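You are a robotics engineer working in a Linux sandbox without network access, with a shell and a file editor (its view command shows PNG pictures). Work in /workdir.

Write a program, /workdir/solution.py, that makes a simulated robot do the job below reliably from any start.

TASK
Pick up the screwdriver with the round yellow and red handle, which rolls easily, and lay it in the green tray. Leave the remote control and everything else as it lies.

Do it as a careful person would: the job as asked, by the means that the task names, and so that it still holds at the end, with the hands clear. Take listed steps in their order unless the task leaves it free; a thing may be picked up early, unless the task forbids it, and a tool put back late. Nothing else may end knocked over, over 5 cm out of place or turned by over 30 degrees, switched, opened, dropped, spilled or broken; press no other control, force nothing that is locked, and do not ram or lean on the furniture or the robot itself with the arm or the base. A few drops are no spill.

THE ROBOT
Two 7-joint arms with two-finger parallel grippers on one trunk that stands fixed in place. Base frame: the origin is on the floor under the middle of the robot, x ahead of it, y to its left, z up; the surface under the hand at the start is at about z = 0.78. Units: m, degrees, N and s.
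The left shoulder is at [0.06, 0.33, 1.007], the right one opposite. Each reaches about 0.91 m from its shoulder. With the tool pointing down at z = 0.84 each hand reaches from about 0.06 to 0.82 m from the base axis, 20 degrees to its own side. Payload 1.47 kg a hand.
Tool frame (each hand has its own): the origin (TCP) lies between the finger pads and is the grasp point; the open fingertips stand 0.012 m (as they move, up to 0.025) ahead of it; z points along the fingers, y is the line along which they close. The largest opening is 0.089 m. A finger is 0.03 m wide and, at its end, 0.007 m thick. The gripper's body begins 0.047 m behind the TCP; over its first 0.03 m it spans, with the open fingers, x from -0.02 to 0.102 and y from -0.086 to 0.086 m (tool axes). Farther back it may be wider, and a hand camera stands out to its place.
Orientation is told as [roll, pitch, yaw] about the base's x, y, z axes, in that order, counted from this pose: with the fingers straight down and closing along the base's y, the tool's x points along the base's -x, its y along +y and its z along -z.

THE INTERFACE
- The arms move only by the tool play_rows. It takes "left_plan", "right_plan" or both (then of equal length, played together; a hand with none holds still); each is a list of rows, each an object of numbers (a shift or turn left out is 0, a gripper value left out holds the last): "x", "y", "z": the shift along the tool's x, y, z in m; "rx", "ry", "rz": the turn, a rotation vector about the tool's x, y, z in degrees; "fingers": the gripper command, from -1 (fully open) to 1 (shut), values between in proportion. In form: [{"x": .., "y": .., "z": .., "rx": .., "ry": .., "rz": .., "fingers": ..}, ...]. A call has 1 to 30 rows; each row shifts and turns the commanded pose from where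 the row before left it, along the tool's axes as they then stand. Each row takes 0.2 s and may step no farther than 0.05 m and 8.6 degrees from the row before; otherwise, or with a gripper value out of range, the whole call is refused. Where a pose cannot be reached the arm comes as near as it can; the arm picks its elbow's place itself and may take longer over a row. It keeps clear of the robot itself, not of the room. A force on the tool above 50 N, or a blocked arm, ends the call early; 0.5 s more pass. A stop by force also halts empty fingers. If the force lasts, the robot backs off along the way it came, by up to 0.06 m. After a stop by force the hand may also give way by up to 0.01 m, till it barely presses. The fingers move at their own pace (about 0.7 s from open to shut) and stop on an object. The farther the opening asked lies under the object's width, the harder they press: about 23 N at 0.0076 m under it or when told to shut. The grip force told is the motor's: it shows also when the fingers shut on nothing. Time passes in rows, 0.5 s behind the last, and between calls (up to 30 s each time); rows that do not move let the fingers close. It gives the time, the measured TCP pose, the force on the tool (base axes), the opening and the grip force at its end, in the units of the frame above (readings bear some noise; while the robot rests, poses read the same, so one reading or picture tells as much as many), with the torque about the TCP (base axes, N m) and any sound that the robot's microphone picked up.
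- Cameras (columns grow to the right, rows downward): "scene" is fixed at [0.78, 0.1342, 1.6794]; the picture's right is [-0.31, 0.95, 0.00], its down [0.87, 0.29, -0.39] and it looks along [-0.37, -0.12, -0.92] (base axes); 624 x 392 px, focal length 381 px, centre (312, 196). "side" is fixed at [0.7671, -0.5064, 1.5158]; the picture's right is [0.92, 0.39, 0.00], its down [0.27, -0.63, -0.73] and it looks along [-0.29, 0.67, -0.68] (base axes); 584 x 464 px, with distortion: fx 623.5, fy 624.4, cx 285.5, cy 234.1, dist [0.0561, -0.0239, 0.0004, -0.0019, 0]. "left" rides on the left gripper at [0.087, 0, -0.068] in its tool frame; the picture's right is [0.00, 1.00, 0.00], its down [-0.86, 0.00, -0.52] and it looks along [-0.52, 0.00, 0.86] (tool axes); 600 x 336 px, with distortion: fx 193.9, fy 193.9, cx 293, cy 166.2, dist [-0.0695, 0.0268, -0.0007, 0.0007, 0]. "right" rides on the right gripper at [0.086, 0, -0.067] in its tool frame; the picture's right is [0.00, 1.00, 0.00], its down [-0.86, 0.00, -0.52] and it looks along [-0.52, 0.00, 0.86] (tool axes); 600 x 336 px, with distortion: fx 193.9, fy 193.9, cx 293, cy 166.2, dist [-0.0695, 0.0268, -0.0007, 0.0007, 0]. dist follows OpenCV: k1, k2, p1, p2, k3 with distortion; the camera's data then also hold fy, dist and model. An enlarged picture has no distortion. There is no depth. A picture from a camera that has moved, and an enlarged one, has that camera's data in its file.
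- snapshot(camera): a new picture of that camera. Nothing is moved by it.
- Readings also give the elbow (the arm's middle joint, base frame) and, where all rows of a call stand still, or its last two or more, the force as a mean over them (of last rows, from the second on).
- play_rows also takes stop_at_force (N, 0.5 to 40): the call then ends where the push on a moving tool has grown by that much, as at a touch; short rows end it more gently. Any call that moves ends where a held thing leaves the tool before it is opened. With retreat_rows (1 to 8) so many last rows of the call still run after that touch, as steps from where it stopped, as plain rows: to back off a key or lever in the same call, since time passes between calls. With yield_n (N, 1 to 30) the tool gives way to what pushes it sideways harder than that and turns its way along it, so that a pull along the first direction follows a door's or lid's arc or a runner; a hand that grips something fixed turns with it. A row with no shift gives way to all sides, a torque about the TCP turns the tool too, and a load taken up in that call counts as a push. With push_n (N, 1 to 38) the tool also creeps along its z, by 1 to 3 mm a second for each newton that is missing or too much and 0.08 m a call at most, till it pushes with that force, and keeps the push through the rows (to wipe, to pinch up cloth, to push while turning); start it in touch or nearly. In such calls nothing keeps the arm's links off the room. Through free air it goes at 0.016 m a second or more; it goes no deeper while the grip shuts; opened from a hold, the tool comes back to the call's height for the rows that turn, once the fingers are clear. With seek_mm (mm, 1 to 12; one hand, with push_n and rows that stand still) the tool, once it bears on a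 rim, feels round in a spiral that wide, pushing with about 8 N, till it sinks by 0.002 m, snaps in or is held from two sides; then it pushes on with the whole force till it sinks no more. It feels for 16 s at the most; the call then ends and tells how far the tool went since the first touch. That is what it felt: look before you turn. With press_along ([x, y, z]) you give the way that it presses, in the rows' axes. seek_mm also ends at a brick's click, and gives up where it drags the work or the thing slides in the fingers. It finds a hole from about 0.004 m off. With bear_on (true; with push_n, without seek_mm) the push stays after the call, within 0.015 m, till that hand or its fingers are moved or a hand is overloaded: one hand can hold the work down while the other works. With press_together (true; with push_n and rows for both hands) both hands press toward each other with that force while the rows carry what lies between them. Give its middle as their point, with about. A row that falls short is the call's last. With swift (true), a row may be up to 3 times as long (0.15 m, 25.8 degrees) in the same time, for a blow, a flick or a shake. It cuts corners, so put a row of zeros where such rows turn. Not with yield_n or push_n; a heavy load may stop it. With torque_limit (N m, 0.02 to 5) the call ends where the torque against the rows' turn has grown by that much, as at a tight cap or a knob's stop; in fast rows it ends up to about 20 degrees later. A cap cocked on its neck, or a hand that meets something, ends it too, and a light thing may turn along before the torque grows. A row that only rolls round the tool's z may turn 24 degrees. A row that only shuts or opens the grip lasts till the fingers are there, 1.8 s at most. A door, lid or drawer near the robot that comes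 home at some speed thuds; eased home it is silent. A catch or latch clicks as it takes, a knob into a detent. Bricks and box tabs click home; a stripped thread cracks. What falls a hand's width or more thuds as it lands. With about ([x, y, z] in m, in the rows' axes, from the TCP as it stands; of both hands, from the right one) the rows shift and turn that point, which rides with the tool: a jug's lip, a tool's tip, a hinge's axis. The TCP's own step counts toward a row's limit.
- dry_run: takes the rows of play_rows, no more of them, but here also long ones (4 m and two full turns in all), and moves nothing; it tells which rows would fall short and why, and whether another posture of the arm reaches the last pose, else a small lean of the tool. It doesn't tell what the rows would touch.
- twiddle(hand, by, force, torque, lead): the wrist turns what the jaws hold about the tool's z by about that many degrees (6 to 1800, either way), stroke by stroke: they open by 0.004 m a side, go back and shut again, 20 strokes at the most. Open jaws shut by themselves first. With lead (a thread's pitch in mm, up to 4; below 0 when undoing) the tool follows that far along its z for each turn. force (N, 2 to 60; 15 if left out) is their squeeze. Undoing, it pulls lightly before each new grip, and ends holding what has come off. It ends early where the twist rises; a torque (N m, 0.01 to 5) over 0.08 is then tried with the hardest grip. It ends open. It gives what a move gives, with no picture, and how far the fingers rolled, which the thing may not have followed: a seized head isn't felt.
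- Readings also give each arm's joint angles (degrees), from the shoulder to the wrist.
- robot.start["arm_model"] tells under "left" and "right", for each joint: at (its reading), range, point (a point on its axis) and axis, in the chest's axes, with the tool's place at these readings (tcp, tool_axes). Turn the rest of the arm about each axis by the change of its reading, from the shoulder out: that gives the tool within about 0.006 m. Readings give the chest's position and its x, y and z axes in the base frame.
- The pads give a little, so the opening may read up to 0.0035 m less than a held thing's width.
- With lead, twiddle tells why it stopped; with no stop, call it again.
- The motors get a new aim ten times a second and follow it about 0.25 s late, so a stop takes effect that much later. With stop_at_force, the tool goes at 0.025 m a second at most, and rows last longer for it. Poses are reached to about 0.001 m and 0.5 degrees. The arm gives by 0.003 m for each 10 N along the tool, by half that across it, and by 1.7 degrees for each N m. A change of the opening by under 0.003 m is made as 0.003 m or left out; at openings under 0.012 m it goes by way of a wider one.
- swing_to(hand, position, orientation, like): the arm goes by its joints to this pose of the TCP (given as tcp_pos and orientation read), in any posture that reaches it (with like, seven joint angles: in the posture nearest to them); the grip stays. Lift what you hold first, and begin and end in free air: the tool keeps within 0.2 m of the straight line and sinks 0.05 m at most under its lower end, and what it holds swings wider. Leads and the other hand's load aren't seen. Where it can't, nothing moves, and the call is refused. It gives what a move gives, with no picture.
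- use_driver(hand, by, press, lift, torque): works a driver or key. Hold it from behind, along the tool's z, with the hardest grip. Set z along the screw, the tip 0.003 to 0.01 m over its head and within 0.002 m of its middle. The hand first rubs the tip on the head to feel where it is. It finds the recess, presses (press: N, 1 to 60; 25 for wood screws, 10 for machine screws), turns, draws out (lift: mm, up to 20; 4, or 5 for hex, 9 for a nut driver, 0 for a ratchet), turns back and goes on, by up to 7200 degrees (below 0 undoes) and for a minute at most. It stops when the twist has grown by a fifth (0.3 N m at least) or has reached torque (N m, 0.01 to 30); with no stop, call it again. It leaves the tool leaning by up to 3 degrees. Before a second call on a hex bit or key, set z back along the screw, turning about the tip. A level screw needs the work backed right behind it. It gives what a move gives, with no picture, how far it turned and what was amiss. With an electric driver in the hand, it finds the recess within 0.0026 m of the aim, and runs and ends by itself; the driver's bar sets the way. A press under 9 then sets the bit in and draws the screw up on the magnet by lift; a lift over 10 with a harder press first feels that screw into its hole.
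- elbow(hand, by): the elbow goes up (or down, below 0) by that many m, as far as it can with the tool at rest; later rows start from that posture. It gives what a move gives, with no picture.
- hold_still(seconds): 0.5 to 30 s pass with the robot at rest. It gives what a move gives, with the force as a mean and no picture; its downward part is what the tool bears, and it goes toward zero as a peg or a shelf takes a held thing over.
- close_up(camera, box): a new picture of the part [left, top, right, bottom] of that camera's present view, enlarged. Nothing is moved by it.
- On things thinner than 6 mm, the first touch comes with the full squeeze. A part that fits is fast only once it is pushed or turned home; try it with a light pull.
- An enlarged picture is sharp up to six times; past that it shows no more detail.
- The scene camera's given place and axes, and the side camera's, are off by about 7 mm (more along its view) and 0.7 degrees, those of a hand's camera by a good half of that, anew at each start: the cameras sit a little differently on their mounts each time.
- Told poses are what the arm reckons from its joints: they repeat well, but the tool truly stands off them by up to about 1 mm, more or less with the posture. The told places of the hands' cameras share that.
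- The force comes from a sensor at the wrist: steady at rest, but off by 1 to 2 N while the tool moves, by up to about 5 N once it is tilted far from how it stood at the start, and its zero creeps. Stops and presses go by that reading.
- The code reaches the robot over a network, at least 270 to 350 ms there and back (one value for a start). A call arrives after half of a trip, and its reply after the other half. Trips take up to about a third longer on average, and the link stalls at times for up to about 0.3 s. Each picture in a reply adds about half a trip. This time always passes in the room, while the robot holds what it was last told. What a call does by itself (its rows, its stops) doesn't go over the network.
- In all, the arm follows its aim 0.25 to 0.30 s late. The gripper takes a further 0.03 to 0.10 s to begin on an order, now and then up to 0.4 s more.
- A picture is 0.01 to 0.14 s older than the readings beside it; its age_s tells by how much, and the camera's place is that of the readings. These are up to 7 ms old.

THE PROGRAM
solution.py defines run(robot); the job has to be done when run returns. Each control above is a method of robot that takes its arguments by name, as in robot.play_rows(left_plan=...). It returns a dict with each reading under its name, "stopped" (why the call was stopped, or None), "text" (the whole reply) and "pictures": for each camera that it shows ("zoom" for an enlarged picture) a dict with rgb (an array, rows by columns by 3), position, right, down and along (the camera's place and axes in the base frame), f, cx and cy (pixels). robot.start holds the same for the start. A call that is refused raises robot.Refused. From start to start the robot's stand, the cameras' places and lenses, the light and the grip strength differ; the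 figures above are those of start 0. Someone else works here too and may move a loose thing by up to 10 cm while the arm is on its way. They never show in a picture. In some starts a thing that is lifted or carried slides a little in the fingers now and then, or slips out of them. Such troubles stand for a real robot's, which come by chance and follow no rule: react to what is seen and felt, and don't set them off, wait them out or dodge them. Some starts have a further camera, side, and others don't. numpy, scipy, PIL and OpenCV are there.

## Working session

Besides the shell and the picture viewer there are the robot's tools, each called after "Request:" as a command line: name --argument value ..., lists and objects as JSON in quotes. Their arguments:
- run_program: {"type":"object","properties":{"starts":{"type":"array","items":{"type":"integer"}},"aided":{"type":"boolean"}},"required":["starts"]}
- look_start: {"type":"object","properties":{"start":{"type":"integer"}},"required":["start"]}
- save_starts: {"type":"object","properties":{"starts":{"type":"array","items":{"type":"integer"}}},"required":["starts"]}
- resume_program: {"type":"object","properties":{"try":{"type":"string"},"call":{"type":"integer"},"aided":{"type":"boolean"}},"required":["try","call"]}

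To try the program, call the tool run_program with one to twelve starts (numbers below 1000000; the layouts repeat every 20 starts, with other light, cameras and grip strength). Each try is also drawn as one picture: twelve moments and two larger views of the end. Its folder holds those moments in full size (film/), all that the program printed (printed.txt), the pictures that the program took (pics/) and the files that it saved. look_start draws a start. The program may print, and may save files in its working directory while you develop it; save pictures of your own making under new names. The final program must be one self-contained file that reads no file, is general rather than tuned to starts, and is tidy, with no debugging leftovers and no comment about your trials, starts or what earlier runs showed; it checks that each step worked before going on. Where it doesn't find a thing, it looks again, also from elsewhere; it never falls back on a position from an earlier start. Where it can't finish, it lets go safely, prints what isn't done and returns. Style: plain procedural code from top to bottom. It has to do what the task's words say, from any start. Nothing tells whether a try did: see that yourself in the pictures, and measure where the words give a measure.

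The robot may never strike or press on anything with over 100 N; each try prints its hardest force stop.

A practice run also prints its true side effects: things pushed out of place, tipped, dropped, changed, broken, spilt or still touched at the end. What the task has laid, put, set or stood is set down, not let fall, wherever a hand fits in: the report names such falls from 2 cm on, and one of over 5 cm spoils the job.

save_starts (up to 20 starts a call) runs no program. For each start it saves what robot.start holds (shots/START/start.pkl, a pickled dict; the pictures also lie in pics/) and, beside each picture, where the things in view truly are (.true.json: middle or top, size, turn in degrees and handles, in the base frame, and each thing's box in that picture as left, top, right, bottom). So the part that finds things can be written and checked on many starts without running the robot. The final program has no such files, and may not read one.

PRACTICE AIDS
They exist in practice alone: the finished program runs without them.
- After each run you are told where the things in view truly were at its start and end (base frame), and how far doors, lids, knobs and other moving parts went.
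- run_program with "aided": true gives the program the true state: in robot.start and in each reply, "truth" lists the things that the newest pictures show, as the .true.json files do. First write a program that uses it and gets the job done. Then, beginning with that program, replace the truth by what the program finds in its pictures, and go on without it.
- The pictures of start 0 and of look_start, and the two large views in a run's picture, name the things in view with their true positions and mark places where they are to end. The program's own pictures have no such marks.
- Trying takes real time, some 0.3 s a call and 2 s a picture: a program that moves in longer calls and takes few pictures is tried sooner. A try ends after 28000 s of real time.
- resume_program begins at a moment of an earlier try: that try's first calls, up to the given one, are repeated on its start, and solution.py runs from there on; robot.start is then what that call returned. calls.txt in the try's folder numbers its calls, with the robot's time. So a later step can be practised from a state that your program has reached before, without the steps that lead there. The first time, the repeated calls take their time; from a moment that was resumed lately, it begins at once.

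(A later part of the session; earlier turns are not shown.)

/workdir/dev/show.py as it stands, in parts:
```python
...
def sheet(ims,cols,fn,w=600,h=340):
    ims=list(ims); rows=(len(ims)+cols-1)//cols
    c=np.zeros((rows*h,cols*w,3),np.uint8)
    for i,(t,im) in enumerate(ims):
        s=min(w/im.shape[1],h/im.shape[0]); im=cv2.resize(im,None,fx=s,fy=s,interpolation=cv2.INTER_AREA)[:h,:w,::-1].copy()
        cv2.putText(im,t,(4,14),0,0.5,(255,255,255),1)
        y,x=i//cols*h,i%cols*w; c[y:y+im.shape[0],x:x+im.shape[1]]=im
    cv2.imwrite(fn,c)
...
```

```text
truly, parts that move: cell tester slider slides from 0 (shut) to 4 (open) mm: -0 at the start, -0 to -0 on the way, -0 at the end; heating plate dial turns from 0 (shut) to 270 (open) degrees: 0 at the start, 0 to 0 on the way, 0 at the end; remote list key slides from 0 (shut) to 1 (open) mm: -0 at the start, -0 to -0 on the way, -0 at the end; remote number seven key slides from 0 (shut) to 1 (open) mm: -0 at the start, -0 to -0 on the way, -0 at the end; charger start key slides from 0 (shut) to 2 (open) mm: -0 at the start, -0 to -0 on the way, -0 at the end; remote number zero key slides from 0 (shut) to 1 (open) mm: -0 at the start, -0 to -0 on the way, -0 at the end; remote last key slides from 0 (shut) to 1 (open) mm: -0 at the start, -0 to -0 on the way, -0 at the end; remote number nine key slides from 0 (shut) to 1 (open) mm: -0 at the start, -0 to -0 on the way, -0 at the end
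The screwdriver lies in the tray.

start 327: the program ran to its end; ended at 58 s after 44 calls; force stops 0; side effects: none; picture: runs/021_start327/film.png
truly, at the start (base frame, m): yellow and red screwdriver middle [0.688, 0.007, 0.808], turned -75.0 degrees; ready tray top [0.42, -0.05, 0.783], turned 0.0 degrees; remote control middle [0.708, -0.004, 0.788], turned -83.0 degrees; cell tester middle [0.605, 0.265, 0.794], turned -90.0 degrees; cell tester slider middle [0.623, 0.293, 0.807], slid to -0.0 (shut 0.0, open 0.004); heating plate dial middle [0.586, 0.373, 0.811], turned to 0.0 degrees (shut 0.0, open 270.0); white corner bracket middle [0.595, 0.063, 0.781], turned -90.0 degrees; phone battery middle [0.646, 0.126, 0.786], turned -125.0 degrees; ready tray middle [0.42, -0.05, 0.8], turned 0.0 degrees; opened phone middle [0.657, 0.119, 0.786], turned -125.0 degrees; steel shield plate middle [0.667, 0.156, 0.78], turned -90.0 degrees; spare phone battery middle [0.6, -0.244, 0.782], turned -88.0 degrees; charger start key middle [0.573, -0.363, 0.797], slid to -0.0 (shut 0.0, open 0.002); triple-a cell middle [0.678, 0.265, 0.789], turned -90.0 degrees; remote list key middle [0.623, 0.002, 0.797], slid to -0.0 (shut 0.0, open 0.001); mobile phone middle [0.597, -0.126, 0.784], turned 2.0 degrees
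truly, at the end (base frame, m): yellow and red screwdriver middle [0.42, -0.046, 0.794], turned -90.0 degrees; ready tray top [0.42, -0.05, 0.783], turned 0.0 degrees; remote control middle [0.708, -0.004, 0.788], turned -83.0 degrees; heating plate dial middle [0.586, 0.373, 0.811], turned to 0.0 degrees (shut 0.0, open 270.0); charger start key middle [0.573, -0.363, 0.797], slid to -0.0 (shut 0.0, open 0.002); cell tester slider middle [0.623, 0.293, 0.807], slid to -0.0 (shut 0.0, open 0.004); cell tester middle [0.605, 0.265, 0.794], turned -90.0 degrees; spare phone battery middle [0.6, -0.244, 0.782], turned -88.0 degrees; battery charger middle [0.635, -0.335, 0.799], turned -90.0 degrees; heating plate middle [0.66, 0.435, 0.815], turned -90.0 degrees; ready tray middle [0.42, -0.05, 0.8], turned 0.0 degrees; mobile phone middle [0.597, -0.126, 0.784], turned 2.0 degrees; triple-a cell middle [0.678, 0.265, 0.789], turned -90.0 degrees; triple-a cell middle [0.695, 0.265, 0.789], turned -90.0 degrees; soldering iron lead middle [0.688, -0.426, 0.788]; cell dish middle [0.695, 0.265, 0.787], turned -90.0 degrees
truly, parts that move: cell tester slider slides from 0 (shut) to 4 (open) mm: -0 at the start, -0 to -0 on the way, -0 at the end; heating plate dial turns from 0 (shut) to 270 (open) degrees: 0 at the start, 0 to 0 on the way, 0 at the end; charger start key slides from 0 (shut) to 2 (open) mm: -0 at the start, -0 to -0 on the way, -0 at the end; remote list key slides from 0 (shut) to 1 (open) mm: -0 at the start, -0 to -0 on the way, -0 at the end; remote number zero key slides from 0 (shut) to 1 (open) mm: -0 at the start, -0 to -0 on the way, -0 at the end; remote last key slides from 0 (shut) to 1 (open) mm: -0 at the start, -0 to -0 on the way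, -0 at the end; remote number seven key slides from 0 (shut) to 1 (open) mm: -0 at the start, -0 to -0 on the way, -0 at the end; remote number eight key slides from 0 (shut) to 1 (open) mm: -0 at the start, -0 to -0 on the way, -0 at the end
The screwdriver lies in the tray.

start 338: the program ran to its end; ended at 53 s after 43 calls; force stops 0; side effects: none; picture: runs/021_start338/film.png
truly, at the start (base frame, m): yellow and red screwdriver middle [0.688, 0.007, 0.808], turned -75.0 degrees; ready tray top [0.42, -0.05, 0.783], turned 0.0 degrees; remote control middle [0.708, -0.004, 0.788], turned -83.0 degrees; white corner bracket middle [0.595, 0.063, 0.781], turned -90.0 degrees; ready tray middle [0.42, -0.05, 0.8], turned 0.0 degrees; cell tester middle [0.605, 0.265, 0.794], turned -90.0 degrees; phone battery middle [0.646, 0.126, 0.786], turned -125.0 degrees; cell tester slider middle [0.623, 0.293, 0.807], slid to -0.0 (shut 0.0, open 0.004); remote list key middle [0.623, 0.002, 0.797], slid to -0.0 (shut 0.0, open 0.001); opened phone middle [0.657, 0.119, 0.786], turned -125.0 degrees; remote number seven key middle [0.634, 0.003, 0.797], slid to -0.0 (shut 0.0, open 0.001); steel shield plate middle [0.667, 0.156, 0.78], turned -90.0 degrees; remote number zero key middle [0.625, -0.014, 0.797], slid to -0.0 (shut 0.0, open 0.001); remote number four key middle [0.646, 0.005, 0.797], slid to -0.0 (shut 0.0, open 0.001); remote number eight key middle [0.636, -0.012, 0.797], slid to -0.0 (shut 0.0, open 0.001); heating plate dial middle [0.586, 0.373, 0.811], turned to 0.0 degrees (shut 0.0, open 270.0)
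truly, at the end (base frame, m): yellow and red screwdriver middle [0.417, -0.047, 0.794], turned -90.0 degrees; ready tray top [0.42, -0.05, 0.783], turned 0.0 degrees; remote control middle [0.708, -0.004, 0.788], turned -83.0 degrees; heating plate dial middle [0.586, 0.373, 0.811], turned to 0.0 degrees (shut 0.0, open 270.0); charger start key middle [0.573, -0.363, 0.797], slid to -0.0 (shut 0.0, open 0.002); cell tester slider middle [0.623, 0.293, 0.807], slid to -0.0 (shut 0.0, open 0.004); cell tester middle [0.605, 0.265, 0.794], turned -90.0 degrees; spare phone battery middle [0.6, -0.244, 0.782], turned -88.0 degrees; battery charger middle [0.635, -0.335, 0.799], turned -90.0 degrees; heating plate middle [0.66, 0.435, 0.815], turned -90.0 degrees; ready tray middle [0.42, -0.05, 0.8], turned 0.0 degrees; mobile phone middle [0.597, -0.126, 0.784], turned 2.0 degrees; triple-a cell middle [0.678, 0.265, 0.789], turned -90.0 degrees; triple-a cell middle [0.695, 0.265, 0.789], turned -90.0 degrees; soldering iron lead middle [0.688, -0.426, 0.788]; cell dish middle [0.695, 0.265, 0.787], turned -90.0 degrees
truly, parts that move: cell tester slider slides from 0 (shut) to 4 (open) mm: -0 at the start, -0 to -0 on the way, -0 at the end; remote list key slides from 0 (shut) to 1 (open) mm: -0 at the start, -0 to -0 on the way, -0 at the end; remote number seven key slides from 0 (shut) to 1 (open) mm: -0 at the start, -0 to -0 on the way, -0 at the end; remote number zero key slides from 0 (shut) to 1 (open) mm: -0 at the start, -0 to -0 on the way, -0 at the end; remote number four key slides from 0 (shut) to 1 (open) mm: -0 at the start, -0 to -0 on the way, -0 at the end; remote number eight key slides from 0 (shut) to 1 (open) mm: -0 at the start, -0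 to -0 on the way, -0 at the end; heating plate dial turns from 0 (shut) to 270 (open) degrees: 0 at the start, 0 to 0 on the way, 0 at the end; charger start key slides from 0 (shut) to 2 (open) mm: -0 at the start, -0 to -0 on the way, -0 at the end
The screwdriver lies in the tray.

start 339: the program ran to its end; ended at 56 s after 44 calls; force stops 0; side effects: none; picture: runs/021_start339/film.png
truly, at the start (base frame, m): yellow and red screwdriver middle [0.638, 0.007, 0.808], turned -75.0 degrees; ready tray top [0.37, -0.05, 0.783], turned 0.0 degrees; remote control middle [0.658, -0.004, 0.788], turned -83.0 degrees; mobile phone middle [0.547, -0.126, 0.784], turned 2.0 degrees; spare phone battery middle [0.55, -0.244, 0.782], turned -88.0 degrees; ready tray middle [0.37, -0.05, 0.8], turned 0.0 degrees; charger start key middle [0.523, -0.363, 0.797], slid to -0.0 (shut 0.0, open 0.002); cell tester middle [0.555, 0.265, 0.794], turned -90.0 degrees; glue spreader middle [0.618, -0.161, 0.786], turned -88.0 degrees; cell tester slider middle [0.573, 0.293, 0.807], slid to -0.0 (shut 0.0, open 0.004); battery charger middle [0.585, -0.335, 0.799], turned -90.0 degrees; remote last key middle [0.577, -0.03, 0.797], slid to -0.0 (shut 0.0, open 0.001); white corner bracket middle [0.545, 0.064, 0.781], turned -90.0 degrees; phone battery middle [0.596, 0.126, 0.786], turned -125.0 degrees; remote number nine key middle [0.588, -0.028, 0.797], slid to -0.0 (shut 0.0, open 0.001); remote number zero key middle [0.575, -0.014, 0.797], slid to -0.0 (shut 0.0, open 0.001)
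truly, at the end (base frame, m): yellow and red screwdriver middle [0.365, -0.055, 0.794], turned -90.0 degrees; ready tray top [0.37, -0.05, 0.783], turned 0.0 degrees; remote control middle [0.658, -0.004, 0.788], turned -83.0 degrees; heating plate dial middle [0.536, 0.373, 0.811], turned to 0.0 degrees (shut 0.0, open 270.0); charger start key middle [0.523, -0.363, 0.797], slid to -0.0 (shut 0.0, open 0.002); cell tester slider middle [0.573, 0.293, 0.807], slid to -0.0 (shut 0.0, open 0.004); cell tester middle [0.555, 0.265, 0.794], turned -90.0 degrees; battery charger middle [0.585, -0.335, 0.799], turned -90.0 degrees; spare phone battery middle [0.55, -0.244, 0.782], turned -88.0 degrees; heating plate middle [0.61, 0.435, 0.815], turned -90.0 degrees; triple-a cell middle [0.628, 0.265, 0.789], turned -90.0 degrees; mobile phone middle [0.547, -0.126, 0.784], turned 2.0 degrees; triple-a cell middle [0.645, 0.265, 0.789], turned -90.0 degrees; soldering iron lead middle [0.638, -0.426, 0.788]; cell dish middle [0.645, 0.265, 0.787], turned -90.0 degrees; ready tray middle [0.37, -0.05, 0.8], turned 0.0 degrees
truly, parts that move: charger start key slides from 0 (shut) to 2 (open) mm: -0 at the start, -0 to -0 on the way, -0 at the end; cell tester slider slides from 0 (shut) to 4 (open) mm: -0 at the start, -0 to -0 on the way, -0 at the end; remote last key slides from 0 (shut) to 1 (open) mm: -0 at the start, -0 to -0 on the way, -0 at the end; remote number nine key slides from 0 (shut) to 1 (open) mm: -0 at the start, -0 to -0 on the way, -0 at the end; remote number zero key slides from 0 (shut) to 1 (open) mm: -0 at the start, -0 to -0 on the way, -0 at the end; heating plate dial turns from 0 (shut) to 270 (open) degrees: 0 at the start, 0 to 0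 on the way, 0 at the end; remote number six key slides from 0 (shut) to 1 (open) mm: -0 at the start, -0 to -0 on the way, -0 at the end; remote list key slides from 0 (shut) to 1 (open) mm: -0 at the start, -0 to -0 on the way, -0 at the end
The screwdriver lies in the tray.

start 355: the program ran to its end; ended at 58 s after 44 calls; force stops 0; side effects: none; picture: runs/021_start355/film.png
truly, at the start (base frame, m): yellow and red screwdriver middle [0.638, 0.007, 0.808], turned -75.0 degrees; ready tray top [0.37, -0.05, 0.783], turned 0.0 degrees; remote control middle [0.658, -0.004, 0.788], turned -83.0 degrees; mobile phone middle [0.547, -0.126, 0.784], turned 2.0 degrees; ready tray middle [0.37, -0.05, 0.8], turned 0.0 degrees; spare phone battery middle [0.55, -0.244, 0.782], turned -88.0 degrees; glue spreader middle [0.618, -0.161, 0.786], turned -88.0 degrees; charger start key middle [0.523, -0.363, 0.797], slid to -0.0 (shut 0.0, open 0.002); remote last key middle [0.577, -0.03, 0.797], slid to -0.0 (shut 0.0, open 0.001); remote number nine key middle [0.588, -0.028, 0.797], slid to -0.0 (shut 0.0, open 0.001); remote number zero key middle [0.575, -0.014, 0.797], slid to -0.0 (shut 0.0, open 0.001); battery charger middle [0.585, -0.335, 0.799], turned -90.0 degrees; remote number six key middle [0.599, -0.027, 0.797], slid to -0.0 (shut 0.0, open 0.001); remote number eight key middle [0.586, -0.012, 0.797], slid to -0.0 (shut 0.0, open 0.001); remote list key middle [0.573, 0.002, 0.797], slid to -0.0 (shut 0.0, open 0.001); remote number three key middle [0.61, -0.026, 0.797], slid to -0.0 (shut 0.0, open 0.001)
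truly, at the end (base frame, m): yellow and red screwdriver middle [0.373, -0.054, 0.794], turned -90.0 degrees; ready tray top [0.37, -0.05, 0.783], turned 0.0 degrees; remote control middle [0.658, -0.004, 0.788], turned -83.0 degrees; heating plate dial middle [0.536, 0.373, 0.811], turned to 0.0 degrees (shut 0.0, open 270.0); charger start key middle [0.523, -0.363, 0.797], slid to -0.0 (shut 0.0, open 0.002); cell tester slider middle [0.573, 0.293, 0.807], slid to -0.0 (shut 0.0, open 0.004); cell tester middle [0.555, 0.265, 0.794], turned -90.0 degrees; battery charger middle [0.585, -0.335, 0.799], turned -90.0 degrees; spare phone battery middle [0.55, -0.244, 0.782], turned -88.0 degrees; heating plate middle [0.61, 0.435, 0.815], turned -90.0 degrees; triple-a cell middle [0.628, 0.265, 0.789], turned -90.0 degrees; mobile phone middle [0.547, -0.126, 0.784], turned 2.0 degrees; triple-a cell middle [0.645, 0.265, 0.789], turned -90.0 degrees; soldering iron lead middle [0.638, -0.426, 0.788]; cell dish middle [0.645, 0.265, 0.787], turned -90.0 degrees; ready tray middle [0.37, -0.05, 0.8], turned 0.0 degrees
truly, parts that move: charger start key slides from 0 (shut) to 2 (open) mm: -0 at the start, -0 to -0 on the way, -0 at the end; remote last key slides from 0 (shut) to 1 (open) mm: -0 at the start, -0 to -0 on the way, -0 at the end; remote number nine key slides from 0 (shut) to 1 (open) mm: -0 at the start, -0 to -0 on the way, -0 at the end; remote number zero key slides from 0 (shut) to 1 (open) mm: -0 at the start, -0 to -0 on the way, -0 at the end; remote number six key slides from 0 (shut) to 1 (open) mm: -0 at the start, -0 to -0 on the way, -0 at the end; remote number eight key slides from 0 (shut) to 1 (open) mm: -0 at the start, -0 to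 -0 on the way, -0 at the end; remote list key slides from 0 (shut) to 1 (open) mm: -0 at the start, -0 to -0 on the way, -0 at the end; remote number three key slides from 0 (shut) to 1 (open) mm: -0 at the start, -0 to -0 on the way, -0 at the end
The screwdriver lies in the tray.

start 356: the program ran to its end; ended at 55 s after 44 calls; force stops 0; side effects: none; picture: runs/021_start356/film.png
truly, at the start (base frame, m): yellow and red screwdriver middle [0.688, 0.007, 0.808], turned -75.0 degrees; ready tray top [0.42, -0.05, 0.783], turned 0.0 degrees; remote control middle [0.708, -0.004, 0.788], turned -83.0 degrees; ready tray middle [0.42, -0.05, 0.8], turned 0.0 degrees; mobile phone middle [0.597, -0.126, 0.784], turned 2.0 degrees; spare phone battery middle [0.6, -0.244, 0.782], turned -88.0 degrees; white corner bracket middle [0.595, 0.064, 0.781], turned -90.0 degrees; cell tester middle [0.605, 0.265, 0.794], turned -90.0 degrees; charger start key middle [0.573, -0.363, 0.797], slid to -0.0 (shut 0.0, open 0.002); remote last key middle [0.627, -0.03, 0.797], slid to -0.0 (shut 0.0, open 0.001); cell tester slider middle [0.623, 0.294, 0.807], slid to -0.0 (shut 0.0, open 0.004); remote number zero key middle [0.625, -0.014, 0.797], slid to -0.0 (shut 0.0, open 0.001); remote number nine key middle [0.638, -0.028, 0.797], slid to -0.0 (shut 0.0, open 0.001); remote list key middle [0.623, 0.002, 0.797], slid to -0.0 (shut 0.0, open 0.001); heating plate dial middle [0.586, 0.373, 0.811], turned to 0.0 degrees (shut 0.0, open 270.0); phone battery middle [0.645, 0.126, 0.786], turned -125.0 degrees
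truly, at the end (base frame, m): yellow and red screwdriver middle [0.423, -0.045, 0.794], turned -90.0 degrees; ready tray top [0.42, -0.05, 0.783], turned 0.0 degrees; remote control middle [0.708, -0.004, 0.788], turned -83.0 degrees; heating plate dial middle [0.586, 0.373, 0.811], turned to 0.0 degrees (shut 0.0, open 270.0); charger start key middle [0.573, -0.363, 0.797], slid to -0.0 (shut 0.0, open 0.002); cell tester slider middle [0.623, 0.294, 0.807], slid to -0.0 (shut 0.0, open 0.004); cell tester middle [0.605, 0.265, 0.794], turned -90.0 degrees; spare phone battery middle [0.6, -0.244, 0.782], turned -88.0 degrees; battery charger middle [0.635, -0.335, 0.799], turned -90.0 degrees; heating plate middle [0.66, 0.435, 0.815], turned -90.0 degrees; ready tray middle [0.42, -0.05, 0.8], turned 0.0 degrees; mobile phone middle [0.597, -0.126, 0.784], turned 2.0 degrees; triple-a cell middle [0.678, 0.265, 0.789], turned -90.0 degrees; triple-a cell middle [0.695, 0.265, 0.789], turned -90.0 degrees; soldering iron lead middle [0.688, -0.426, 0.788]; cell dish middle [0.695, 0.265, 0.787], turned -90.0 degrees
truly, parts that move: charger start key slides from 0 (shut) to 2 (open) mm: -0 at the start, -0 to -0 on the way, -0 at the end; remote last key slides from 0 (shut) to 1 (open) mm: -0 at the start, -0 to -0 on the way, -0 at the end; cell tester slider slides from 0 (shut) to 4 (open) mm: -0 at the start, -0 to -0 on the way, -0 at the end; remote number zero key slides from 0 (shut) to 1 (open) mm: -0 at the start, -0 to -0 on the way, -0 at the end; remote number nine key slides from 0 (shut) to 1 (open) mm: -0 at the start, -0 to -0 on the way, -0 at the end; remote list key slides from 0 (shut) to 1 (open) mm: -0 at the start, -0 to -0 on the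 way, -0 at the end; heating plate dial turns from 0 (shut) to 270 (open) degrees: 0 at the start, 0 to 0 on the way, 0 at the end; remote number seven key slides from 0 (shut) to 1 (open) mm: -0 at the start, -0 to -0 on the way, -0 at the end
The screwdriver lies in the tray.
```

```bash
cd /workdir; python - <<'E'
import glob, sys, cv2
sys.path.insert(0,'dev'); import show
ims=[]
for r in sorted(glob.glob('runs/021_*')):
    f=cv2.imread(r+'/film.png')[400:600,960:1280,::-1]
    ims.append(('      '+r[-3:],f))
show.sheet(ims,4,'dev/v.png',320,200)
E
cmp solution.py runs/021_start356/solution.py && echo same
```

```text
same
```

View /workdir/dev/v.png

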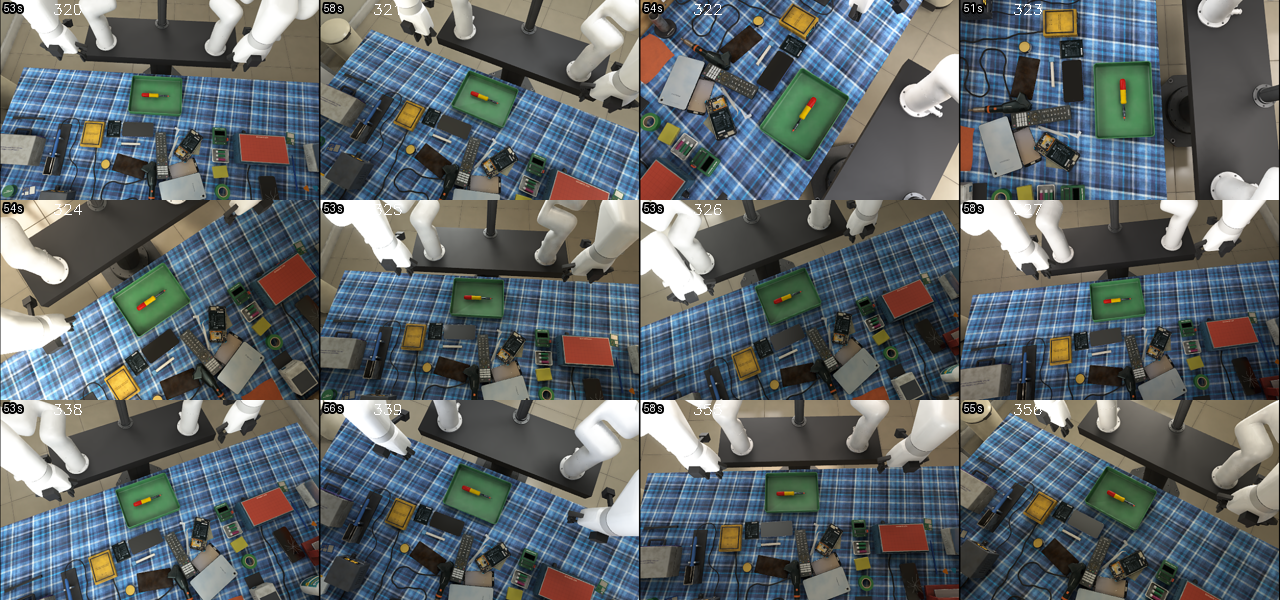

